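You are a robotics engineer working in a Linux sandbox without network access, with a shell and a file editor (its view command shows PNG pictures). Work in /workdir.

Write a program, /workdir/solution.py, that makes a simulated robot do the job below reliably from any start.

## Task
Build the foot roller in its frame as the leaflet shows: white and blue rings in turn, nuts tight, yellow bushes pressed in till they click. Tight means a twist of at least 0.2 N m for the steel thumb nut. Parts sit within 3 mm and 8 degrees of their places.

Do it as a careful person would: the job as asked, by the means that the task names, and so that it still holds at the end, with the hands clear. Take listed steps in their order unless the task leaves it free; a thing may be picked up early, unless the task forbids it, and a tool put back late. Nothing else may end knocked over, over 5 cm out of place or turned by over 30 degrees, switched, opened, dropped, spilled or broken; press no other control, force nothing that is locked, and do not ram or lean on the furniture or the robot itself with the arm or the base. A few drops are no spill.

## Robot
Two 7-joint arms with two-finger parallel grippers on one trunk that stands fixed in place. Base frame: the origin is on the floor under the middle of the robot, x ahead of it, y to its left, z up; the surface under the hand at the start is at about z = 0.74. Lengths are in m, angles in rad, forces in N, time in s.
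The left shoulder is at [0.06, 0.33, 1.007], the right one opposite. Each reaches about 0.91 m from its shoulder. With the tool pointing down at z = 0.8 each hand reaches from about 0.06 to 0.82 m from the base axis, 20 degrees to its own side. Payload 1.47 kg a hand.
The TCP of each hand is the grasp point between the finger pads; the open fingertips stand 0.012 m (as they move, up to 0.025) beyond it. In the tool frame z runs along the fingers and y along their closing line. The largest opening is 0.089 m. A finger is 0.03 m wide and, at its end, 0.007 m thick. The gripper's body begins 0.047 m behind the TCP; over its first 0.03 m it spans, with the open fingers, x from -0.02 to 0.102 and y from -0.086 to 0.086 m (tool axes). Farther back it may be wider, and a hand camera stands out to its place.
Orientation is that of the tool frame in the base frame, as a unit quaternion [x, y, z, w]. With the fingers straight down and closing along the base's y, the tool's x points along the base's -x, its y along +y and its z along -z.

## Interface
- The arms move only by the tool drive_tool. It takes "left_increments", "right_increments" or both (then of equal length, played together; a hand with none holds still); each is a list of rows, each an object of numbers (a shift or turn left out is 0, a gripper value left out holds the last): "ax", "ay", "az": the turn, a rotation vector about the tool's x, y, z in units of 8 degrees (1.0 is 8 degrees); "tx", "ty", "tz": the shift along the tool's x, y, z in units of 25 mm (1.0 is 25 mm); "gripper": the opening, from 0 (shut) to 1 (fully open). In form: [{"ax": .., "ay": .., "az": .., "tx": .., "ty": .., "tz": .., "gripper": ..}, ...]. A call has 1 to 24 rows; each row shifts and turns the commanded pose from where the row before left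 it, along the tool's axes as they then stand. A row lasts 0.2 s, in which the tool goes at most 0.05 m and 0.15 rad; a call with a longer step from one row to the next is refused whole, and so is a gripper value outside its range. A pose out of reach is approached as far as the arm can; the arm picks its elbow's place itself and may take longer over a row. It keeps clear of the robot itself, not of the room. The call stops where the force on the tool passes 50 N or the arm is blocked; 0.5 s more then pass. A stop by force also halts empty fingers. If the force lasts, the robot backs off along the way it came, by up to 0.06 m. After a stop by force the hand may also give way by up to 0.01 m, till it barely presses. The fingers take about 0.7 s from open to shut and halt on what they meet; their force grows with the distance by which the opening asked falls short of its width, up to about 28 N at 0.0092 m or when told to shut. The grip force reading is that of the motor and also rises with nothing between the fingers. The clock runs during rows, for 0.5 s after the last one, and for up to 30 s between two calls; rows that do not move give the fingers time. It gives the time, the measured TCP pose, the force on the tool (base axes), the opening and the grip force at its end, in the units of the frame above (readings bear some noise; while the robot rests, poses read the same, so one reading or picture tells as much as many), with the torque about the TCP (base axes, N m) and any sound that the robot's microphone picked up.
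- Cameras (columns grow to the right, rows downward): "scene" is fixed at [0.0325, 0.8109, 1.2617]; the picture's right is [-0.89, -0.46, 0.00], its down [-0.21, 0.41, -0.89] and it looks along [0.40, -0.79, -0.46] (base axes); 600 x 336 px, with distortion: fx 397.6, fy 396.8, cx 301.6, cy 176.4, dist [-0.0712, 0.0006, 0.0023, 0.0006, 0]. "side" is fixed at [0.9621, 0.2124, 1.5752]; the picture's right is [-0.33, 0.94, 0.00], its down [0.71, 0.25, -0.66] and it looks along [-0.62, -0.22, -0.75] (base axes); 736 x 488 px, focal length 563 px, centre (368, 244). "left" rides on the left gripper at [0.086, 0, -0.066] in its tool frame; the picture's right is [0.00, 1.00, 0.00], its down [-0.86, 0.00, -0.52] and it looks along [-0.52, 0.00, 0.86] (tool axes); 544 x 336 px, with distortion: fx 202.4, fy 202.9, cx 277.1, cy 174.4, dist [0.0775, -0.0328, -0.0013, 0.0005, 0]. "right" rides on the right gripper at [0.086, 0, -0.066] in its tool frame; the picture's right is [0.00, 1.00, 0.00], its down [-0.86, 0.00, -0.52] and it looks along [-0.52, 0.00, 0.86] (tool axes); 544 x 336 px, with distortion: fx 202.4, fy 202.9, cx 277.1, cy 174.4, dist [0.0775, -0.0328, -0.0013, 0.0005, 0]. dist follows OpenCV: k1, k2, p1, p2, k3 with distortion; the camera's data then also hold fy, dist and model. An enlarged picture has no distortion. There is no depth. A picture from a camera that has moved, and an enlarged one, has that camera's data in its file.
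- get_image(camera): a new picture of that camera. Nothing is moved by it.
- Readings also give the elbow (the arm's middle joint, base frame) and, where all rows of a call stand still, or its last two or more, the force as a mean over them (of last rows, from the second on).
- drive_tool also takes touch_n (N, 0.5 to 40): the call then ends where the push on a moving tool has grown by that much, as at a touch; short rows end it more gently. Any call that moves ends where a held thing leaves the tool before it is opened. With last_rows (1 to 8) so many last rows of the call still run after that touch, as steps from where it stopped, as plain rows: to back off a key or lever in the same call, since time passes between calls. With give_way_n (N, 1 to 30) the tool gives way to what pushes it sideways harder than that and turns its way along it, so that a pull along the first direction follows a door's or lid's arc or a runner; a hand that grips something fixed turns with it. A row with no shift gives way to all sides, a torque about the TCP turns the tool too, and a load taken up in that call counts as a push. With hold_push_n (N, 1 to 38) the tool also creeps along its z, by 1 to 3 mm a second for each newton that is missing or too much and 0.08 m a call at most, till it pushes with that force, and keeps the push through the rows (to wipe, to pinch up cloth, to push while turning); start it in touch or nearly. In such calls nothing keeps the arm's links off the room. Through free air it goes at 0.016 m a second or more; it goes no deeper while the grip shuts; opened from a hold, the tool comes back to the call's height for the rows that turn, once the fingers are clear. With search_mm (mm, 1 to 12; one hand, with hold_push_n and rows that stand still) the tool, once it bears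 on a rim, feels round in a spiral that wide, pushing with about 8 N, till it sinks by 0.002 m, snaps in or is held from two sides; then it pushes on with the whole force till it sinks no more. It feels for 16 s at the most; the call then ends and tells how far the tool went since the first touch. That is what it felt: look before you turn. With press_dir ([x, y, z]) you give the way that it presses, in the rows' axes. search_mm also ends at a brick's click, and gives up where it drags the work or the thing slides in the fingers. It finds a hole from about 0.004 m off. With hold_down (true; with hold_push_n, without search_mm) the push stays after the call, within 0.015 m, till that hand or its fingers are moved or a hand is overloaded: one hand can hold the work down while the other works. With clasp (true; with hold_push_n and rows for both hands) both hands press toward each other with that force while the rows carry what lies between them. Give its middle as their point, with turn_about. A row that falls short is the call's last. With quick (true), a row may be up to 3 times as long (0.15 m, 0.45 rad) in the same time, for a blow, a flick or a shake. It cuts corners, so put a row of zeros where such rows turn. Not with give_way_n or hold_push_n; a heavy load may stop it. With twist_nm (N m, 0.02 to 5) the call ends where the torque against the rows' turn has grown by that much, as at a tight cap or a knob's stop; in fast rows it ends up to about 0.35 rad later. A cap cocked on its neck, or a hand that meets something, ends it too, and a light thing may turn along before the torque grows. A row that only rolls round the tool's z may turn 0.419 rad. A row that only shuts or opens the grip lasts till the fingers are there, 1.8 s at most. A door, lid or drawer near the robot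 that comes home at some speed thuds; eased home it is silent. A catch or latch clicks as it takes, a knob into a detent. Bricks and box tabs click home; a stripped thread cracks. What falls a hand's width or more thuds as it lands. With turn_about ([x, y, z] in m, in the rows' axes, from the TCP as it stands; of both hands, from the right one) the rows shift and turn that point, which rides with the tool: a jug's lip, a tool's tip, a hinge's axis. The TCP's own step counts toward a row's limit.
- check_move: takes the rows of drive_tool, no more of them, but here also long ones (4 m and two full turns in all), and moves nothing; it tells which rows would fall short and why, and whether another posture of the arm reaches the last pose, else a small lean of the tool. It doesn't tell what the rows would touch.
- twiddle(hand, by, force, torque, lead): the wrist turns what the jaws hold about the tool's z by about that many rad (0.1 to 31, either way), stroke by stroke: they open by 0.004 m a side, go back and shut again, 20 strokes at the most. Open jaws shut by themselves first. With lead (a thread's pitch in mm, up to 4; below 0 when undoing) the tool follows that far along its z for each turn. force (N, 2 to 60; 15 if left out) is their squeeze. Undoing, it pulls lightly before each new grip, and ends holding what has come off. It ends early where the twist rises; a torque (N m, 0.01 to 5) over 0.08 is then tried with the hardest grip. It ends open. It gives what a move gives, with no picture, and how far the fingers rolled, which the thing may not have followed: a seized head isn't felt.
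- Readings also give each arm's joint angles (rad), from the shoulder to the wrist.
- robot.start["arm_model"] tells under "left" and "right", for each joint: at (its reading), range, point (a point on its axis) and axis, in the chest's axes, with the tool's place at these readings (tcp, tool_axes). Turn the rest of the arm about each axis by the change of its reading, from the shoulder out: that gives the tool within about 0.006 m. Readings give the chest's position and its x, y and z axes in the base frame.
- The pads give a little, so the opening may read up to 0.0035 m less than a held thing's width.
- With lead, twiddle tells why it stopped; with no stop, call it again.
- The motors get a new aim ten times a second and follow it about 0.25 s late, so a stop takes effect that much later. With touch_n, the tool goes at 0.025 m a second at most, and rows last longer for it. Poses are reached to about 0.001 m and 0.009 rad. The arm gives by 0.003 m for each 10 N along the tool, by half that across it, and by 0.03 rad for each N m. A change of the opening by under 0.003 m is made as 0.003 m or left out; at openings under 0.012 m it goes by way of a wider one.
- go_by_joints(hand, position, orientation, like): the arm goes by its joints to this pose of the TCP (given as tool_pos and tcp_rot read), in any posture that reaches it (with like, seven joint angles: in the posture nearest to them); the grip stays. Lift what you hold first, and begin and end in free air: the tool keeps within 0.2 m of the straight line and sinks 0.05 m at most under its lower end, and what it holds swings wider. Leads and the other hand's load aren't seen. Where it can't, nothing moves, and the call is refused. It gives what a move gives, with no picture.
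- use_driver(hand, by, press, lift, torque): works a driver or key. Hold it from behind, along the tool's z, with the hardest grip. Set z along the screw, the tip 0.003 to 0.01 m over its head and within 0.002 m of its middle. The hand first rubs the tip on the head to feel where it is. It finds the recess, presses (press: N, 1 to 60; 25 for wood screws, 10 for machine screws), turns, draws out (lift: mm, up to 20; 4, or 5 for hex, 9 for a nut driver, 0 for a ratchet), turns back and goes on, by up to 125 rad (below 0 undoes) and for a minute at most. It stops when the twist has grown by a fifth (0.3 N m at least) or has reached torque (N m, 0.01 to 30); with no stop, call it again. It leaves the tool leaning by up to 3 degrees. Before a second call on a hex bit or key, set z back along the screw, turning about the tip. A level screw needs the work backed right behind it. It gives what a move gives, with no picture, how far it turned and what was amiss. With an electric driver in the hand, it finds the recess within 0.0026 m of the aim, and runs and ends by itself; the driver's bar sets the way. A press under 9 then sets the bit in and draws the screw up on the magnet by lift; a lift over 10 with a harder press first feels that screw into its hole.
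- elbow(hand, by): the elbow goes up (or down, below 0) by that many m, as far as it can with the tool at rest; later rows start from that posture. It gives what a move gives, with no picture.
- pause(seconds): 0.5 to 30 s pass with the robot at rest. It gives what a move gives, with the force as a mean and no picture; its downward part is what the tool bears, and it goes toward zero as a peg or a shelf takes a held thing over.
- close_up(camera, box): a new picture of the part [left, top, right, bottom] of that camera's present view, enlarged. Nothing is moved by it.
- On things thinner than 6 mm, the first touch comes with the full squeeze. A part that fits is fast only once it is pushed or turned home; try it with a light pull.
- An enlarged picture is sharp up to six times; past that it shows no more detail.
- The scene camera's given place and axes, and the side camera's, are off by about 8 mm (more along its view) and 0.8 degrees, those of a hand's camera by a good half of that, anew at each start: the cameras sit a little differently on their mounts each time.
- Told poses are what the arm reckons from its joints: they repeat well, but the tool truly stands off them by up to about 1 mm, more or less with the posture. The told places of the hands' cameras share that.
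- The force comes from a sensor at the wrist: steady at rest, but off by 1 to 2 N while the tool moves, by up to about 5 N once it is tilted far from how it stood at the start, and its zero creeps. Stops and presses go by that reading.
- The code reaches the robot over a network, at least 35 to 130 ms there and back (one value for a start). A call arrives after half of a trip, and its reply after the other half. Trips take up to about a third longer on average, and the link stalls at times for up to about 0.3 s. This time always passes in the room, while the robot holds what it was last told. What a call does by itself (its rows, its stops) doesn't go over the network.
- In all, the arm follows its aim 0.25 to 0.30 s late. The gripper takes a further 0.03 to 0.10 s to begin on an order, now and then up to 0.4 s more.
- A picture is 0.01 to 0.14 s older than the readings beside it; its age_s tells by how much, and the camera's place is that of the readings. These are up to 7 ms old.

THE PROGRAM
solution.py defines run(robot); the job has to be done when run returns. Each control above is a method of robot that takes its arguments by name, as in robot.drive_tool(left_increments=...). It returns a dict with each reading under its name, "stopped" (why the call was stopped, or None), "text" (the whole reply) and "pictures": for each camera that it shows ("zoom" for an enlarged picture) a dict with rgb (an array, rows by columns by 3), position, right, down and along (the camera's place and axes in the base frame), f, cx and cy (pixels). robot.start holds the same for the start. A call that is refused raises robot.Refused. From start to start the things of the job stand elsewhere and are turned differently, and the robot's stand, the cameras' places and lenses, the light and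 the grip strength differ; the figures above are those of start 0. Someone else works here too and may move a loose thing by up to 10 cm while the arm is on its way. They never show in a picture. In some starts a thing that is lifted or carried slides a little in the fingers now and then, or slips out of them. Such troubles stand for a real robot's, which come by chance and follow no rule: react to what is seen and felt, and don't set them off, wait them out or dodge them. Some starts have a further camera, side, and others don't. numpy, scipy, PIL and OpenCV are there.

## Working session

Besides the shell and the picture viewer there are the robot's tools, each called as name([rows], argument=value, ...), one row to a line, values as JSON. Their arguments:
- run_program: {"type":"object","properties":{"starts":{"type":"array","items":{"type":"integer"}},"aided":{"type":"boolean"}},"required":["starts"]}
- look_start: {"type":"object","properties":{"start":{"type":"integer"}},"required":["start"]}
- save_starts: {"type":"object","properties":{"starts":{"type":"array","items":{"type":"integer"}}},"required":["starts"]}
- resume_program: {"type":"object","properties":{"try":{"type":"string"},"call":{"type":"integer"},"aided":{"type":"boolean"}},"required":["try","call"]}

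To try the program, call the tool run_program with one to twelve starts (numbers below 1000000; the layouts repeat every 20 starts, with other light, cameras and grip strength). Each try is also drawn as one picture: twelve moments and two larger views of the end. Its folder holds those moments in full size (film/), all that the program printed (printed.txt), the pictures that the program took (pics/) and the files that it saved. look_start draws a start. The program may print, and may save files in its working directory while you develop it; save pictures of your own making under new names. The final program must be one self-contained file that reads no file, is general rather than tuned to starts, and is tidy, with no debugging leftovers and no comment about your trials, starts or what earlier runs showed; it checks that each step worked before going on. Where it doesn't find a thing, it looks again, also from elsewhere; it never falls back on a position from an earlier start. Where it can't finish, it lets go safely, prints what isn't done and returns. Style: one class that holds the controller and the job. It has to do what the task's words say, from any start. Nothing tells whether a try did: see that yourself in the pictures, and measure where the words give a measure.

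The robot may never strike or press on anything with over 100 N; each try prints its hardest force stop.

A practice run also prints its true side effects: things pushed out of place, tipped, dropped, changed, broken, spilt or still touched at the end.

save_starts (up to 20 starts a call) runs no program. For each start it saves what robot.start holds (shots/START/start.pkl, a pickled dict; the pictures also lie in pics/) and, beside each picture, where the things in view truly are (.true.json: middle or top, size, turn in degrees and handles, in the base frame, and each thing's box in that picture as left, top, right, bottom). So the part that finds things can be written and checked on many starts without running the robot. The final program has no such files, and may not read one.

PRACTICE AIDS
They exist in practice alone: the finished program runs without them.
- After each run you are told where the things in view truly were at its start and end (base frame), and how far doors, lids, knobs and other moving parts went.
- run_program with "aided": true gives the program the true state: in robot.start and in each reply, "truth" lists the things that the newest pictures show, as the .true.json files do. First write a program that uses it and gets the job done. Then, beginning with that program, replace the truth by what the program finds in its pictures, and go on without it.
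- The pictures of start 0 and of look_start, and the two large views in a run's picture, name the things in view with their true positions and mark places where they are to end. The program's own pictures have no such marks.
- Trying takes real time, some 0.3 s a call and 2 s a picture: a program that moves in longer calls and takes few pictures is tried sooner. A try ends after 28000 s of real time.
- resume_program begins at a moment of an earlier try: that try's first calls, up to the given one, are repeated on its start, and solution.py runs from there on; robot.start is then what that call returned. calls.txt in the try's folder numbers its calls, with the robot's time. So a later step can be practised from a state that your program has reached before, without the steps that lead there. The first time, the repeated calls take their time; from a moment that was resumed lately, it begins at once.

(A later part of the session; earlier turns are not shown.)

run_program(starts=[1,3,6,9,13,17], aided=true)

```text
start 1: the program crashed; ended at 71 s after 45 calls; force stops 0; side effects: none; picture: runs/007_start1/film.png
truly, at the start (base frame, m): hexagon shaft middle [0.425, -0.015, 0.815], turned -90.0 degrees; knobbed ring middle [0.581, 0.125, 0.749], turned -110.0 degrees; ribbed ring middle [0.651, -0.196, 0.749], turned -52.0 degrees; knobbed ring middle [0.483, 0.097, 0.749], turned -82.0 degrees; ribbed ring middle [0.444, -0.146, 0.749], turned 55.0 degrees; knobbed ring middle [0.771, 0.285, 0.749], turned -81.0 degrees; hexagon shaft middle [0.425, -0.085, 0.815], turned -90.0 degrees; ribbed ring middle [0.602, -0.29, 0.749], turned -154.0 degrees; knobbed ring middle [0.665, 0.041, 0.749], turned -130.0 degrees; ribbed ring middle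 [0.62, -0.036, 0.749], turned 81.0 degrees; knobbed ring middle [0.683, 0.281, 0.749], turned -135.0 degrees; ribbed ring middle [0.458, -0.26, 0.749], turned -21.0 degrees; side plate middle [0.399, 0.249, 0.745], turned 93.0 degrees; flanged bush middle [0.387, -0.37, 0.748], turned -115.0 degrees; steel thumb nut middle [0.536, -0.238, 0.747], turned -161.0 degrees; flanged bush middle [0.482, -0.356, 0.748], turned -21.0 degrees
truly, at the end (base frame, m): hexagon shaft middle [0.425, -0.015, 0.815], turned -90.0 degrees; knobbed ring middle [0.581, 0.125, 0.749], turned -110.0 degrees; ribbed ring middle [0.651, -0.196, 0.749], turned -52.0 degrees; knobbed ring middle [0.483, 0.097, 0.749], turned -82.0 degrees; ribbed ring middle [0.444, -0.146, 0.749], turned 55.0 degrees; knobbed ring middle [0.771, 0.285, 0.749], turned -81.0 degrees; hexagon shaft middle [0.425, -0.085, 0.815], turned -90.0 degrees; ribbed ring middle [0.602, -0.29, 0.749], turned -154.0 degrees; knobbed ring middle [0.665, 0.041, 0.749], turned -130.0 degrees; ribbed ring middle [0.62, -0.036, 0.749], turned 81.0 degrees; knobbed ring middle [0.683, 0.281, 0.749], turned -135.0 degrees; ribbed ring middle [0.458, -0.26, 0.749], turned -21.0 degrees; side plate middle [0.399, 0.249, 0.745], turned 93.0 degrees; flanged bush middle [0.387, -0.37, 0.748], turned -115.0 degrees; steel thumb nut middle [0.536, -0.238, 0.747], turned -161.0 degrees; flanged bush middle [0.482, -0.356, 0.748], turned -21.0 degrees
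right 0 13.0 [0.606, 0.363, -0.108, 1.679, 0.044, 1.105, 0.483] 0.51
right 1 15.5 [0.55, -0.007, -0.148, 2.1, 0.0, 1.052, 0.4] 0.4
right 2 18.4 [0.667, 0.644, -0.115, 1.189, 0.068, 1.311, 0.559] 0.59
right 3 20.9 [0.681, 0.161, -0.129, 1.669, 0.017, 1.312, 0.55] 0.56
right 4 23.2 [0.726, 0.108, -0.141, 2.128, -0.365, 0.602, 0.859] 0.53
right 5 26.9 [0.592, 0.529, -0.002, 1.342, -0.129, 1.543, -0.428] -0.51
right 6 30.4 [0.414, 0.36, 0.12, 1.682, -0.052, 1.101, -1.545] -1.58
right 7 33.8 [0.274, 0.374, 0.283, 1.677, -0.11, 1.108, -2.571] -2.64
left 0 65.5 [0.133, 0.693, 0.768, 1.354, -0.483, 1.283, 0.923] 0.66
left 1 68.0 [-0.297, 0.243, 0.951, 1.908, -0.218, 1.103, 0.735] 0.57
Traceback (most recent call last):
  File "solution.py", line 202, in run
    s.move(h,hand_pose([J[0]+dx,J[1]+sd*dy,z],sd*yaw,lean),rest=3); out[f'{h}cal{k}']=s.zoom(h,L+[0.012,0,0],0.055)
    ~~~~~~^^^^^^^^^^^^^^^^^^^^^^^^^^^^^^^^^^^^^^^^^^^^^^^^^^^^^^^^
  File "solution.py", line 143, in move
    raise RuntimeError(f"the {hand} arm did not arrive: {stopped or 'out of reach'}")
RuntimeError: the left arm did not arrive: out of reach

start 3: the program ran to its end; ended at 111 s after 74 calls; force stops 0; side effects: none; picture: runs/007_start3/film.png
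truly, at the start (base frame, m): hexagon shaft middle [0.375, 0.135, 0.815], turned -90.0 degrees; knobbed ring middle [0.519, 0.286, 0.749], turned -94.0 degrees; ribbed ring middle [0.424, 0.155, 0.749], turned -94.0 degrees; knobbed ring middle [0.44, 0.249, 0.749], turned 54.0 degrees; ribbed ring middle [0.565, -0.049, 0.749], turned 101.0 degrees; knobbed ring middle [0.5, 0.564, 0.749], turned -35.0 degrees; hexagon shaft middle [0.375, 0.065, 0.815], turned -90.0 degrees; ribbed ring middle [0.496, -0.261, 0.749], turned -60.0 degrees; knobbed ring middle [0.369, 0.478, 0.749], turned -21.0 degrees; ribbed ring middle [0.38, -0.289, 0.749], turned 64.0 degrees; knobbed ring middle [0.61, 0.449, 0.749], turned 178.0 degrees; ribbed ring middle [0.493, -0.125, 0.749], turned -105.0 degrees; side plate middle [0.358, 0.287, 0.745], turned 93.0 degrees; flanged bush middle [0.615, -0.101, 0.748], turned -98.0 degrees; steel thumb nut middle [0.47, -0.039, 0.747], turned 105.0 degrees; flanged bush middle [0.417, -0.211, 0.748], turned -110.0 degrees
truly, at the end (base frame, m): hexagon shaft middle [0.375, 0.135, 0.815], turned -90.0 degrees; knobbed ring middle [0.519, 0.286, 0.749], turned -94.0 degrees; ribbed ring middle [0.424, 0.155, 0.749], turned -94.0 degrees; knobbed ring middle [0.44, 0.249, 0.749], turned 54.0 degrees; ribbed ring middle [0.565, -0.049, 0.749], turned 101.0 degrees; knobbed ring middle [0.5, 0.564, 0.749], turned -35.0 degrees; hexagon shaft middle [0.375, 0.065, 0.815], turned -90.0 degrees; ribbed ring middle [0.496, -0.261, 0.749], turned -60.0 degrees; knobbed ring middle [0.369, 0.478, 0.749], turned -21.0 degrees; ribbed ring middle [0.38, -0.289, 0.749], turned 64.0 degrees; knobbed ring middle [0.61, 0.449, 0.749], turned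 178.0 degrees; ribbed ring middle [0.493, -0.125, 0.749], turned -105.0 degrees; side plate middle [0.358, 0.287, 0.745], turned 93.0 degrees; flanged bush middle [0.615, -0.101, 0.748], turned -98.0 degrees; steel thumb nut middle [0.47, -0.039, 0.747], turned 105.0 degrees; flanged bush middle [0.417, -0.211, 0.748], turned -110.0 degrees
right 0 13.3 [0.386, 0.599, 0.532, 1.401, -0.311, 1.223, 0.949] 0.77
right 1 15.8 [0.164, 0.136, 0.585, 1.953, -0.087, 1.075, 0.789] 0.72
right 2 18.1 [0.726, 1.121, 0.436, 0.384, -0.391, 1.669, 0.88] 0.8
right 3 20.7 [0.469, 0.412, 0.476, 1.365, -0.188, 1.41, 0.948] 0.83
right 4 23.0 [0.546, 0.332, 0.368, 1.819, -0.578, 0.833, 1.241] 0.79
right 5 26.7 [0.607, 0.897, 0.506, 0.794, -0.415, 1.819, -0.086] -0.25
right 6 30.3 [0.22, 0.681, 0.792, 1.386, -0.485, 1.276, -1.054] -1.33
right 7 34.0 [0.099, 0.784, 1.016, 1.375, -0.663, 1.34, -2.283] -2.64
left 0 66.1 [0.258, 0.143, 0.227, 1.981, -0.037, 1.026, 0.504] 0.48
left 1 68.7 [0.182, -0.223, 0.145, 2.325, 0.037, 1.042, 0.305] 0.34
left 2 71.6 [0.346, 0.377, 0.269, 1.614, -0.106, 1.162, 0.639] 0.57
left 3 74.1 [0.267, -0.077, 0.251, 1.943, 0.021, 1.272, 0.513] 0.53
left 4 76.5 [0.234, -0.119, 0.312, 2.386, -0.321, 0.55, 0.794] 0.49
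left 5 80.2 [0.328, 0.281, 0.267, 1.716, -0.204, 1.431, -0.389] -0.54
left 6 83.8 [0.159, 0.147, 0.332, 1.981, -0.052, 1.023, -1.573] -1.61
left 7 87.1 [0.093, 0.148, 0.403, 1.983, -0.07, 1.021, -2.59] -2.64

start 6: the program crashed; ended at 18 s after 9 calls; force stops 0; side effects: none; picture: runs/007_start6/film.png
truly, at the start (base frame, m): hexagon shaft middle [0.425, 0.085, 0.815], turned -90.0 degrees; knobbed ring middle [0.655, 0.187, 0.749], turned -76.0 degrees; ribbed ring middle [0.477, -0.263, 0.749], turned 169.0 degrees; knobbed ring middle [0.534, 0.195, 0.749], turned 49.0 degrees; ribbed ring middle [0.511, -0.352, 0.749], turned -173.0 degrees; knobbed ring middle [0.656, 0.428, 0.749], turned -119.0 degrees; hexagon shaft middle [0.425, 0.015, 0.815], turned -90.0 degrees; ribbed ring middle [0.54, -0.246, 0.749], turned 160.0 degrees; knobbed ring middle [0.427, 0.25, 0.749], turned 108.0 degrees; ribbed ring middle [0.655, -0.036, 0.749], turned -177.0 degrees; knobbed ring middle [0.687, 0.292, 0.749], turned 31.0 degrees; ribbed ring middle [0.64, -0.356, 0.749], turned -60.0 degrees; side plate middle [0.491, 0.469, 0.745], turned -144.0 degrees; flanged bush middle [0.715, -0.302, 0.748], turned -131.0 degrees; steel thumb nut middle [0.371, -0.228, 0.747], turned -103.0 degrees; flanged bush middle [0.635, 0.036, 0.748], turned 67.0 degrees
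truly, at the end (base frame, m): hexagon shaft middle [0.425, 0.085, 0.815], turned -90.0 degrees; knobbed ring middle [0.655, 0.187, 0.749], turned -76.0 degrees; ribbed ring middle [0.477, -0.263, 0.749], turned 169.0 degrees; knobbed ring middle [0.534, 0.195, 0.749], turned 49.0 degrees; ribbed ring middle [0.511, -0.352, 0.749], turned -173.0 degrees; knobbed ring middle [0.656, 0.428, 0.749], turned -119.0 degrees; hexagon shaft middle [0.425, 0.015, 0.815], turned -90.0 degrees; ribbed ring middle [0.54, -0.246, 0.749], turned 160.0 degrees; knobbed ring middle [0.427, 0.25, 0.749], turned 108.0 degrees; ribbed ring middle [0.655, -0.036, 0.749], turned -177.0 degrees; knobbed ring middle [0.687, 0.292, 0.749], turned 31.0 degrees; ribbed ring middle [0.64, -0.356, 0.749], turned -60.0 degrees; side plate middle [0.491, 0.469, 0.745], turned -144.0 degrees; flanged bush middle [0.715, -0.302, 0.748], turned -131.0 degrees; steel thumb nut middle [0.371, -0.228, 0.747], turned -103.0 degrees; flanged bush middle [0.635, 0.036, 0.748], turned 67.0 degrees
right 0 12.9 [0.318, 0.604, 0.473, 1.375, -0.283, 1.223, 0.819] 0.66
right 1 15.3 [0.105, 0.166, 0.508, 1.915, -0.094, 1.086, 0.654] 0.59
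Traceback (most recent call last):
  File "solution.py", line 202, in run
    s.move(h,hand_pose([J[0]+dx,J[1]+sd*dy,z],sd*yaw,lean),rest=3); out[f'{h}cal{k}']=s.zoom(h,L+[0.012,0,0],0.055)
    ~~~~~~^^^^^^^^^^^^^^^^^^^^^^^^^^^^^^^^^^^^^^^^^^^^^^^^^^^^^^^^
  File "solution.py", line 143, in move
    raise RuntimeError(f"the {hand} arm did not arrive: {stopped or 'out of reach'}")
RuntimeError: the right arm did not arrive: out of reach

start 9: the program ran to its end; ended at 110 s after 74 calls; force stops 0; side effects: none; picture: runs/007_start9/film.png
truly, at the start (base frame, m): hexagon shaft middle [0.325, -0.065, 0.815], turned -90.0 degrees; knobbed ring middle [0.56, 0.316, 0.749], turned -43.0 degrees; ribbed ring middle [0.509, -0.306, 0.749], turned 74.0 degrees; knobbed ring middle [0.556, -0.166, 0.749], turned 156.0 degrees; ribbed ring middle [0.62, -0.416, 0.749], turned 20.0 degrees; knobbed ring middle [0.312, 0.103, 0.749], turned -101.0 degrees; hexagon shaft middle [0.325, -0.135, 0.815], turned -90.0 degrees; ribbed ring middle [0.389, -0.369, 0.749], turned 146.0 degrees; knobbed ring middle [0.647, 0.165, 0.749], turned 29.0 degrees; ribbed ring middle [0.506, -0.515, 0.749], turned 52.0 degrees; knobbed ring middle [0.435, 0.072, 0.749], turned 68.0 degrees; ribbed ring middle [0.29, -0.357, 0.749], turned -140.0 degrees; side plate middle [0.35, 0.244, 0.745], turned 115.0 degrees; flanged bush middle [0.348, -0.241, 0.748], turned 57.0 degrees; steel thumb nut middle [0.436, -0.476, 0.747], turned 81.0 degrees; flanged bush middle [0.258, -0.301, 0.748], turned 98.0 degrees
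truly, at the end (base frame, m): hexagon shaft middle [0.325, -0.065, 0.815], turned -90.0 degrees; knobbed ring middle [0.56, 0.316, 0.749], turned -43.0 degrees; ribbed ring middle [0.509, -0.306, 0.749], turned 74.0 degrees; knobbed ring middle [0.556, -0.166, 0.749], turned 156.0 degrees; ribbed ring middle [0.62, -0.416, 0.749], turned 20.0 degrees; knobbed ring middle [0.312, 0.103, 0.749], turned -101.0 degrees; hexagon shaft middle [0.325, -0.135, 0.815], turned -90.0 degrees; ribbed ring middle [0.389, -0.369, 0.749], turned 146.0 degrees; knobbed ring middle [0.647, 0.165, 0.749], turned 29.0 degrees; ribbed ring middle [0.506, -0.515, 0.749], turned 52.0 degrees; knobbed ring middle [0.435, 0.072, 0.749], turned 68.0 degrees; ribbed ring middle [0.29, -0.357, 0.749], turned -140.0 degrees; side plate middle [0.35, 0.244, 0.745], turned 115.0 degrees; flanged bush middle [0.348, -0.241, 0.748], turned 57.0 degrees; steel thumb nut middle [0.436, -0.476, 0.747], turned 81.0 degrees; flanged bush middle [0.258, -0.301, 0.748], turned 98.0 degrees
right 0 12.9 [-0.15, -0.002, 0.679, 2.154, -0.003, 0.991, 0.531] 0.53
right 1 15.4 [-0.178, -0.443, 0.508, 2.463, 0.239, 1.086, 0.173] 0.38
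right 2 18.3 [-0.04, 0.298, 0.737, 1.801, -0.218, 1.127, 0.77] 0.62
right 3 20.8 [-0.154, -0.278, 0.66, 2.08, 0.178, 1.288, 0.436] 0.59
right 4 23.1 [-0.225, -0.375, 0.845, 2.525, 0.087, 0.546, 0.564] 0.55
right 5 26.8 [-0.031, 0.169, 0.691, 1.899, -0.222, 1.396, -0.305] -0.49
right 6 30.2 [-0.124, 0.0, 0.653, 2.152, -0.003, 0.991, -1.562] -1.57
right 7 33.5 [-0.105, 0.0, 0.634, 2.152, -0.002, 0.988, -2.637] -2.64
left 0 65.9 [-1.58, -0.623, 2.173, 1.576, 0.529, 1.232, 0.501] 0.83
left 1 68.4 [-0.969, 0.019, 1.768, 2.096, -0.026, 1.051, 0.813] 0.79
left 2 71.3 [-1.876, -0.941, 2.251, 0.918, 0.682, 1.525, 0.6] 0.87
left 3 73.7 [-1.372, -0.464, 2.011, 1.527, 0.424, 1.421, 0.616] 0.9
left 4 76.0 [-1.084, -0.543, 1.894, 1.967, 0.291, 0.744, 0.738] 0.86
left 5 79.7 [-1.833, -0.759, 2.402, 1.138, 0.374, 1.688, -0.398] -0.19
left 6 83.2 [-1.838, -0.475, 2.552, 1.599, 0.279, 1.152, -1.442] -1.27
left 7 87.1 [-1.941, -0.449, 2.683, 1.6, 0.213, 1.141, -2.777] -2.64

start 13: the program ran to its end; ended at 106 s after 71 calls; force stops 0; side effects: none; picture: runs/007_start13/film.png
truly, at the start (base frame, m): hexagon shaft middle [0.425, 0.035, 0.815], turned -90.0 degrees; knobbed ring middle [0.424, 0.341, 0.749], turned 101.0 degrees; ribbed ring middle [0.491, -0.172, 0.749], turned -15.0 degrees; knobbed ring middle [0.524, 0.156, 0.749], turned 144.0 degrees; ribbed ring middle [0.69, -0.048, 0.749], turned 169.0 degrees; knobbed ring middle [0.631, 0.185, 0.749], turned -21.0 degrees; hexagon shaft middle [0.425, -0.035, 0.815], turned -90.0 degrees; ribbed ring middle [0.648, -0.31, 0.749], turned 29.0 degrees; knobbed ring middle [0.672, 0.028, 0.749], turned -57.0 degrees; ribbed ring middle [0.58, -0.172, 0.749], turned -47.0 degrees; knobbed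 ring middle [0.399, 0.154, 0.749], turned -103.0 degrees; ribbed ring middle [0.526, -0.362, 0.749], turned 120.0 degrees; side plate middle [0.701, 0.316, 0.745], turned 135.0 degrees; flanged bush middle [0.645, -0.188, 0.748], turned -54.0 degrees; steel thumb nut middle [0.465, -0.243, 0.747], turned 77.0 degrees; flanged bush middle [0.46, -0.335, 0.748], turned 111.0 degrees
truly, at the end (base frame, m): hexagon shaft middle [0.425, 0.035, 0.815], turned -90.0 degrees; knobbed ring middle [0.424, 0.341, 0.749], turned 101.0 degrees; ribbed ring middle [0.491, -0.172, 0.749], turned -15.0 degrees; knobbed ring middle [0.524, 0.156, 0.749], turned 144.0 degrees; ribbed ring middle [0.69, -0.048, 0.749], turned 169.0 degrees; knobbed ring middle [0.631, 0.185, 0.749], turned -21.0 degrees; hexagon shaft middle [0.425, -0.035, 0.815], turned -90.0 degrees; ribbed ring middle [0.648, -0.31, 0.749], turned 29.0 degrees; knobbed ring middle [0.672, 0.028, 0.749], turned -57.0 degrees; ribbed ring middle [0.58, -0.172, 0.749], turned -47.0 degrees; knobbed ring middle [0.399, 0.154, 0.749], turned -103.0 degrees; ribbed ring middle [0.526, -0.362, 0.749], turned 120.0 degrees; side plate middle [0.701, 0.316, 0.745], turned 135.0 degrees; flanged bush middle [0.645, -0.188, 0.748], turned -54.0 degrees; steel thumb nut middle [0.465, -0.243, 0.747], turned 77.0 degrees; flanged bush middle [0.46, -0.335, 0.748], turned 111.0 degrees
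right 0 12.8 [0.667, 0.452, -0.096, 1.546, 0.04, 1.145, 0.562] 0.59
right 1 15.3 [0.62, 0.061, -0.126, 2.021, 0.01, 1.059, 0.485] 0.49
right 2 18.2 [0.703, 0.806, -0.101, 0.922, 0.077, 1.417, 0.62] 0.65
right 3 20.6 [0.735, 0.264, -0.115, 1.531, 0.033, 1.349, 0.614] 0.64
right 4 22.9 [0.82, 0.202, -0.159, 1.998, -0.349, 0.661, 0.923] 0.62
right 5 26.6 [0.635, 0.661, 0.035, 1.129, -0.134, 1.632, -0.37] -0.44
right 6 30.0 [0.401, 0.463, 0.237, 1.543, -0.12, 1.15, -1.426] -1.5
right 7 33.5 [0.284, 0.476, 0.38, 1.545, -0.185, 1.154, -2.525] -2.64
left 0 63.2 [-0.01, 0.583, 0.789, 1.529, -0.435, 1.215, 0.855] 0.59
left 1 65.6 [-0.429, 0.106, 0.953, 2.019, -0.096, 1.063, 0.571] 0.5
left 2 68.5 [0.333, 0.902, 0.7, 0.892, -0.531, 1.492, 0.862] 0.66
left 3 71.0 [-0.103, 0.382, 0.92, 1.525, -0.307, 1.384, 0.833] 0.63
left 4 73.2 [-0.063, 0.283, 0.791, 1.976, -0.677, 0.756, 1.126] 0.6
left 5 76.9 [0.187, 0.813, 0.853, 1.103, -0.621, 1.752, -0.112] -0.43
left 6 80.3 [-0.222, 0.789, 1.173, 1.503, -0.738, 1.342, -1.077] -1.5
left 7 83.8 [-0.267, 0.908, 1.319, 1.485, -0.88, 1.428, -2.149] -2.64

start 17: the program crashed; ended at 72 s after 45 calls; force stops 0; side effects: none; picture: runs/007_start17/film.png
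truly, at the start (base frame, m): hexagon shaft middle [0.475, -0.015, 0.815], turned -90.0 degrees; knobbed ring middle [0.567, 0.32, 0.749], turned -13.0 degrees; ribbed ring middle [0.736, 0.044, 0.749], turned 56.0 degrees; knobbed ring middle [0.633, 0.099, 0.749], turned 96.0 degrees; ribbed ring middle [0.605, -0.488, 0.749], turned -80.0 degrees; knobbed ring middle [0.729, 0.136, 0.749], turned -47.0 degrees; hexagon shaft middle [0.475, -0.085, 0.815], turned -90.0 degrees; ribbed ring middle [0.757, -0.328, 0.749], turned -176.0 degrees; knobbed ring middle [0.796, 0.301, 0.749], turned -155.0 degrees; ribbed ring middle [0.728, -0.209, 0.749], turned -140.0 degrees; knobbed ring middle [0.657, 0.408, 0.749], turned -45.0 degrees; ribbed ring middle [0.571, -0.354, 0.749], turned -126.0 degrees; side plate middle [0.508, 0.16, 0.745], turned -55.0 degrees; flanged bush middle [0.428, -0.167, 0.748], turned 32.0 degrees; steel thumb nut middle [0.613, -0.252, 0.747], turned -23.0 degrees; flanged bush middle [0.586, -0.183, 0.748], turned -173.0 degrees
truly, at the end (base frame, m): hexagon shaft middle [0.475, -0.015, 0.815], turned -90.0 degrees; knobbed ring middle [0.567, 0.32, 0.749], turned -13.0 degrees; ribbed ring middle [0.736, 0.044, 0.749], turned 56.0 degrees; knobbed ring middle [0.633, 0.099, 0.749], turned 96.0 degrees; ribbed ring middle [0.605, -0.488, 0.749], turned -80.0 degrees; knobbed ring middle [0.729, 0.136, 0.749], turned -47.0 degrees; hexagon shaft middle [0.475, -0.085, 0.815], turned -90.0 degrees; ribbed ring middle [0.757, -0.328, 0.749], turned -176.0 degrees; knobbed ring middle [0.796, 0.301, 0.749], turned -155.0 degrees; ribbed ring middle [0.728, -0.209, 0.749], turned -140.0 degrees; knobbed ring middle [0.657, 0.408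, 0.749], turned -45.0 degrees; ribbed ring middle [0.571, -0.354, 0.749], turned -126.0 degrees; side plate middle [0.508, 0.16, 0.745], turned -55.0 degrees; flanged bush middle [0.428, -0.167, 0.748], turned 32.0 degrees; steel thumb nut middle [0.613, -0.252, 0.747], turned -23.0 degrees; flanged bush middle [0.586, -0.183, 0.748], turned -173.0 degrees
right 0 13.4 [0.592, 0.522, -0.155, 1.445, 0.084, 1.182, 0.426] 0.48
right 1 16.1 [0.548, 0.145, -0.197, 1.92, 0.031, 1.08, 0.34] 0.36
right 2 19.1 [0.613, 0.906, -0.15, 0.75, 0.119, 1.492, 0.511] 0.55
right 3 21.7 [0.661, 0.325, -0.182, 1.45, 0.059, 1.372, 0.478] 0.52
right 4 24.1 [0.752, 0.237, -0.229, 1.969, -0.25, 0.611, 0.717] 0.49
right 5 27.9 [0.56, 0.731, -0.019, 1.019, -0.129, 1.658, -0.489] -0.55
right 6 31.6 [0.351, 0.525, 0.166, 1.44, -0.091, 1.187, -1.571] -1.62
right 7 35.0 [0.218, 0.541, 0.344, 1.442, -0.192, 1.189, -2.529] -2.64
left 0 67.0 [0.222, 0.866, 0.733, 1.044, -0.545, 1.41, 0.85] 0.61
left 1 69.7 [-0.243, 0.429, 0.922, 1.716, -0.365, 1.182, 0.778] 0.53
Traceback (most recent call last):
  File "solution.py", line 202, in run
    s.move(h,hand_pose([J[0]+dx,J[1]+sd*dy,z],sd*yaw,lean),rest=3); out[f'{h}cal{k}']=s.zoom(h,L+[0.012,0,0],0.055)
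    ~~~~~~^^^^^^^^^^^^^^^^^^^^^^^^^^^^^^^^^^^^^^^^^^^^^^^^^^^^^^^^
  File "solution.py", line 143, in move
    raise RuntimeError(f"the {hand} arm did not arrive: {stopped or 'out of reach'}")
RuntimeError: the left arm did not arrive: out of reach
```

```bash
cd /workdir; ls runs; cat runs/*_start13/printed.txt
```

```text
002_start0
003_start0
004_start0
005_start0
006_start0
007_start1
007_start13
007_start17
007_start3
007_start6
007_start9
right 0 12.8 [0.667, 0.452, -0.096, 1.546, 0.04, 1.145, 0.562] 0.59
right 1 15.3 [0.62, 0.061, -0.126, 2.021, 0.01, 1.059, 0.485] 0.49
right 2 18.2 [0.703, 0.806, -0.101, 0.922, 0.077, 1.417, 0.62] 0.65
right 3 20.6 [0.735, 0.264, -0.115, 1.531, 0.033, 1.349, 0.614] 0.64
right 4 22.9 [0.82, 0.202, -0.159, 1.998, -0.349, 0.661, 0.923] 0.62
right 5 26.6 [0.635, 0.661, 0.035, 1.129, -0.134, 1.632, -0.37] -0.44
right 6 30.0 [0.401, 0.463, 0.237, 1.543, -0.12, 1.15, -1.426] -1.5
right 7 33.5 [0.284, 0.476, 0.38, 1.545, -0.185, 1.154, -2.525] -2.64
left 0 63.2 [-0.01, 0.583, 0.789, 1.529, -0.435, 1.215, 0.855] 0.59
left 1 65.6 [-0.429, 0.106, 0.953, 2.019, -0.096, 1.063, 0.571] 0.5
left 2 68.5 [0.333, 0.902, 0.7, 0.892, -0.531, 1.492, 0.862] 0.66
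left 3 71.0 [-0.103, 0.382, 0.92, 1.525, -0.307, 1.384, 0.833] 0.63
left 4 73.2 [-0.063, 0.283, 0.791, 1.976, -0.677, 0.756, 1.126] 0.6
left 5 76.9 [0.187, 0.813, 0.853, 1.103, -0.621, 1.752, -0.112] -0.43
left 6 80.3 [-0.222, 0.789, 1.173, 1.503, -0.738, 1.342, -1.077] -1.5
left 7 83.8 [-0.267, 0.908, 1.319, 1.485, -0.88, 1.428, -2.149] -2.64
```

```bash
cd /workdir; ls -la . src dev runs; cat src/00_head.py src/10_ctrl.py
```

```text
.:
total 44
drwxr-xr-x  8 agent agent 4096 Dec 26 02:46 .
drwxr-xr-x 22 root  root  4096 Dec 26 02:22 ..
drwxr-xr-x  2 agent agent 4096 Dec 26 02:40 dev
drwxr-xr-x  2 agent agent 4096 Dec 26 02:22 pics
drwxr-xr-x 13 agent agent 4096 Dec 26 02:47 runs
drwxr-xr-x 22 agent agent 4096 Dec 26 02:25 shots
-rw-r--r--  1 agent agent 9884 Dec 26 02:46 solution.py
drwxr-xr-x  2 agent agent 4096 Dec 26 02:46 src
drwxr-xr-x  3 agent agent 4096 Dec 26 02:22 start0

dev:
total 17320
drwxr-xr-x 2 agent agent    4096 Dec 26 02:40 .
drwxr-xr-x 8 agent agent    4096 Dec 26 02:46 ..
-rw-r--r-- 1 agent agent    3401 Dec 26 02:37 base.py
-rw-r--r-- 1 agent agent     995 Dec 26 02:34 cal1.py
-rw-r--r-- 1 agent agent    1097 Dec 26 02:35 cal2.py
-rw-r--r-- 1 agent agent     176 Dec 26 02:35 d0right.npy
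-rw-r--r-- 1 agent agent 2388272 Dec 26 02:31 lay.png
-rw-r--r-- 1 agent agent    1282 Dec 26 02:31 lay.py
-rw-r--r-- 1 agent agent 2330007 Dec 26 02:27 leaf.png
-rw-r--r-- 1 agent agent 2246728 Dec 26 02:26 m0.png
-rw-r--r-- 1 agent agent 2052085 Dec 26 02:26 m1.png
-rw-r--r-- 1 agent agent     731 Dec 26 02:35 m1.py
-rw-r--r-- 1 agent agent 2194307 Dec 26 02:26 m2.png
-rw-r--r-- 1 agent agent     888 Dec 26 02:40 m2.py
-rw-r--r-- 1 agent agent 2215028 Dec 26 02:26 m3.png
-rw-r--r-- 1 agent agent 2239413 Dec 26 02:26 m4.png
-rw-r--r-- 1 agent agent     583 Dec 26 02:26 mont.py
-rw-r--r-- 1 agent agent    1318 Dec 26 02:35 rect.py
-rw-r--r-- 1 agent agent     560 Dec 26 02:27 stitch.py
-rw-r--r-- 1 agent agent  614372 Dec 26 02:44 t1.png
-rw-r--r-- 1 agent agent 1385705 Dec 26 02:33 t2.png
-rw-r--r-- 1 agent agent     682 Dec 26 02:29 tile.py
-rw-r--r-- 1 agent agent    2450 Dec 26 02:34 vis.py

runs:
total 52
drwxr-xr-x 13 agent agent 4096 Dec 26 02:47 .
drwxr-xr-x  8 agent agent 4096 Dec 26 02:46 ..
drwxr-xr-x  4 agent agent 4096 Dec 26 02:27 002_start0
drwxr-xr-x  4 agent agent 4096 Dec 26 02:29 003_start0
drwxr-xr-x  4 agent agent 4096 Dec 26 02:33 004_start0
drwxr-xr-x  4 agent agent 4096 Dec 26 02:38 005_start0
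drwxr-xr-x  4 agent agent 4096 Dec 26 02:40 006_start0
drwxr-xr-x  4 agent agent 4096 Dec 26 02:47 007_start1
drwxr-xr-x  4 agent agent 4096 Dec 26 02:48 007_start13
drwxr-xr-x  4 agent agent 4096 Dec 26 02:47 007_start17
drwxr-xr-x  4 agent agent 4096 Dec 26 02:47 007_start3
drwxr-xr-x  4 agent agent 4096 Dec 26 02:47 007_start6
drwxr-xr-x  4 agent agent 4096 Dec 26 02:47 007_start9

src:
total 20
drwxr-xr-x 2 agent agent 4096 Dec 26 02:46 .
drwxr-xr-x 8 agent agent 4096 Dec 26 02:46 ..
-rw-r--r-- 1 agent agent 1715 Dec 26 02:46 00_head.py
-rw-r--r-- 1 agent agent 6537 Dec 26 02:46 10_ctrl.py
"""Builds the foot roller FR-10 in its frame, in the order of the leaflet.

Poses are 4x4 matrices in the base frame. Lengths are in metres, angles in radians.
"""
from types import SimpleNamespace

import cv2
import numpy as np
from scipy.ndimage import map_coordinates, maximum_filter
from scipy.optimize import least_squares
from scipy.spatial.transform import Rotation

MM = 0.001
DEG = np.pi / 180
UP = np.array([0.0, 0.0, 1.0])

# The robot.
SIDE = {"left": 1, "right": -1}
SHOULDER = np.array([0.06, 0.33])
FULL_GAP = 0.089
ROW_SHIFT, ROW_TURN = 0.025, 8 * DEG
WRIST_RANGE = 2.65


def pose(position=(0, 0, 0), turn=(0, 0, 0)):
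    """The pose with this position and rotation vector."""
    matrix = np.eye(4)
    matrix[:3, :3] = Rotation.from_rotvec(turn).as_matrix()
    matrix[:3, 3] = position
    return matrix


def upright(position, yaw=0.0):
    """The pose of a thing that stands level."""
    return pose(position, yaw * UP)


def hand_pose(position, yaw, lean=0.0):
    """The tool pointing down; a positive lean raises its camera."""
    return upright(position, yaw) @ pose(turn=(0, np.pi + lean, 0))


def shifted(matrix, by):
    return pose(by) @ matrix


def carry(matrix, points):
    """Points taken from a pose's own frame into the frame it is given in."""
    return np.asarray(points, float) @ matrix[:3, :3].T + matrix[:3, 3]


def turn_of(matrix):
    return Rotation.from_matrix(matrix[:3, :3]).as_rotvec()


def yaw_of(matrix):
    return np.arctan2(-matrix[0, 1], matrix[1, 1])


def wrap(angle, period=2 * np.pi):
    return (angle + period / 2) % period - period / 2


def unit(vectors):
    return vectors / np.maximum(np.linalg.norm(vectors, axis=-1, keepdims=True), 1e-12)


class FootRoller:
    """The controller of both arms and the job they do."""

    def __init__(self, robot):
        self.robot = robot
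        self.state = robot.start
        self.aim = {hand: self.tool(hand) for hand in SIDE}
        self.lens = {hand: robot.start["pictures"][hand] for hand in SIDE}
        self.mount = {hand: np.linalg.inv(self.tool(hand)) @ self.told_camera(self.lens[hand]) for hand in SIDE}
        self.mount_error = {hand: np.eye(4) for hand in SIDE}

    # ------------------------------------------------------------------ the arms

    def tool(self, hand):
        """The measured pose of a hand's TCP."""
        return pose(self.state[f"{hand}_tool_pos"], Rotation.from_quat(self.state[f"{hand}_tcp_rot"]).as_rotvec())

    def gap(self, hand):
        return self.state[f"{hand}_finger_gap"]

    @staticmethod
    def bearing(hand, target):
        """The direction in which a pose lies from a hand's shoulder."""
        return np.arctan2(target[1, 3] - SIDE[hand] * SHOULDER[1], target[0, 3] - SHOULDER[0])

    def wrist_angle(self, hand, target):
        """Roughly where the last joint stands when the tool is at this pose."""
        return wrap(SIDE[hand] * (yaw_of(target) - self.bearing(hand, target)) - np.pi)

    def path(self, hand, targets, speed):
        """Poses, one for each row, along straight legs that start and end gently."""
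        start, poses = self.aim[hand], []
        joint = self.state[f"{hand}_joint angles"][6]
        wrist = joint + wrap(self.wrist_angle(hand, start) - joint)
        for end in targets:
            swing = wrap(yaw_of(end) - yaw_of(start))
            if abs(swing) > 0.6:
                swing = (SIDE[hand] * (self.wrist_angle(hand, end) - wrist)
                         + self.bearing(hand, end) - self.bearing(hand, start))
            wrist += SIDE[hand] * (swing - self.bearing(hand, end) + self.bearing(hand, start))
            rest = turn_of(np.linalg.inv(upright((0, 0, 0), swing) @ start) @ end)
            shift = end[:3, 3] - start[:3, 3]
            length = max(np.linalg.norm(shift) / (0.2 * speed), np.hypot(swing, np.linalg.norm(rest)) / 0.135)
            count = int(np.ceil(length)) + (2 if length > 1 else 0) or 1
            steps = np.minimum(np.minimum(np.arange(1, count + 1), np.arange(count, 0, -1)), 3)
            for share in np.cumsum(steps) / steps.sum():
                step = upright((0, 0, 0), share * swing) @ start @ pose(turn=share * rest)
                step[:3, 3] = start[:3, 3] + share * shift
                poses.append(step)
            start = end
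        return poses

    def play(self, hand, poses, gap=None, **options):
        """Drives a hand through the poses; returns why it stopped early, or None."""
        for first in range(0, len(poses), 24):
            before, rows = self.aim[hand], []
            for target in poses[first:first + 24]:
                step = np.linalg.inv(before) @ target
                values = np.concatenate([step[:3, 3] / ROW_SHIFT, turn_of(step) / ROW_TURN])
                rows.append(dict(zip(("tx", "ty", "tz", "ax", "ay", "az"), np.round(values, 5).tolist())))
                before = target
            if gap is not None:
                rows[0]["gripper"] = float(np.clip(gap / FULL_GAP, 0, 1))
            self.state = self.robot.drive_tool(**{f"{hand}_increments": rows}, **options)
            miss = np.linalg.inv(before) @ self.tool(hand)
            trust = 1.0 if self.state["stopped"] or np.linalg.norm(miss[:3, 3]) > 3 * MM else 0.5
            self.aim[hand] = before @ pose(trust * miss[:3, 3], trust * turn_of(miss))
            if self.state["stopped"]:
                return self.state["stopped"]
        return None

    def move(self, hand, *targets, gap=None, speed=0.2, rest=1):
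        """Moves through free air and rests there for some rows."""
        stopped = self.play(hand, self.path(hand, targets, speed) + [targets[-1]] * rest, gap)
        if stopped or np.linalg.norm(self.tool(hand)[:3, 3] - targets[-1][:3, 3]) > 8 * MM:
            raise RuntimeError(f"the {hand} arm did not arrive: {stopped or 'out of reach'}")

    # ------------------------------------------------------------------ the cameras

    @staticmethod
    def told_camera(picture):
        axes = np.array([picture["right"], picture["down"], picture["along"]]).T
        return pose(picture["position"], Rotation.from_matrix(axes).as_rotvec())

    def view(self, hand, picture):
        """A picture of a hand's camera with its corrected place and the tool's pose at that time."""
        told = self.told_camera(picture)
        return SimpleNamespace(
            hand=hand, rgb=picture.get("rgb"), told=told, camera=told @ self.mount_error[hand],
            tool=told @ np.linalg.inv(self.mount[hand]), dist=picture.get("dist"),
            focal=np.array([picture["f"], picture.get("fy", picture["f"])]),
            centre=np.array([picture["cx"], picture["cy"]]) - 0.5)

    @staticmethod
    def project(view, points, camera=None):
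        """Pixel coordinates of points."""
        camera = view.camera if camera is None else camera
        local = (np.asarray(points) - camera[:3, 3]) @ camera[:3, :3]
        flat = local[..., :2] / np.maximum(local[..., 2:], 1e-3)
        if view.dist is not None:
            k1, k2, p1, p2, k3 = view.dist
            x, y = flat[..., 0], flat[..., 1]
            r2 = np.minimum(x * x + y * y, 2.7)
            radial = 1 + r2 * (k1 + r2 * (k2 + r2 * k3))
            flat = np.stack([x * radial + 2 * p1 * x * y + p2 * (r2 + 2 * x * x),
                             y * radial + 2 * p2 * x * y + p1 * (r2 + 2 * y * y)], -1)
        return flat * view.focal + view.centre

    def wide(self, hand):
        return self.view(hand, self.robot.get_image(camera=hand)["pictures"][hand])

    def zoom(self, hand, point, span):
        """An enlarged picture that is centred on a point and about a span high there."""
        lens = self.view(hand, self.lens[hand])
        camera = self.tool(hand) @ self.mount[hand] @ self.mount_error[hand]
        size = np.array(lens.rgb.shape[1::-1])
        depth = (point - camera[:3, 3]) @ camera[:3, 2]
        half = size / 2 * np.clip(span * lens.focal[1] / depth / size[1], 1 / 6, 0.9)
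        middle = np.clip(self.project(lens, point, camera), half, size - half)
        box = np.round(np.concatenate([middle - half, middle + half])).astype(int).tolist()
        return self.view(hand, self.robot.close_up(camera=hand, box=box)["pictures"]["zoom"])
```

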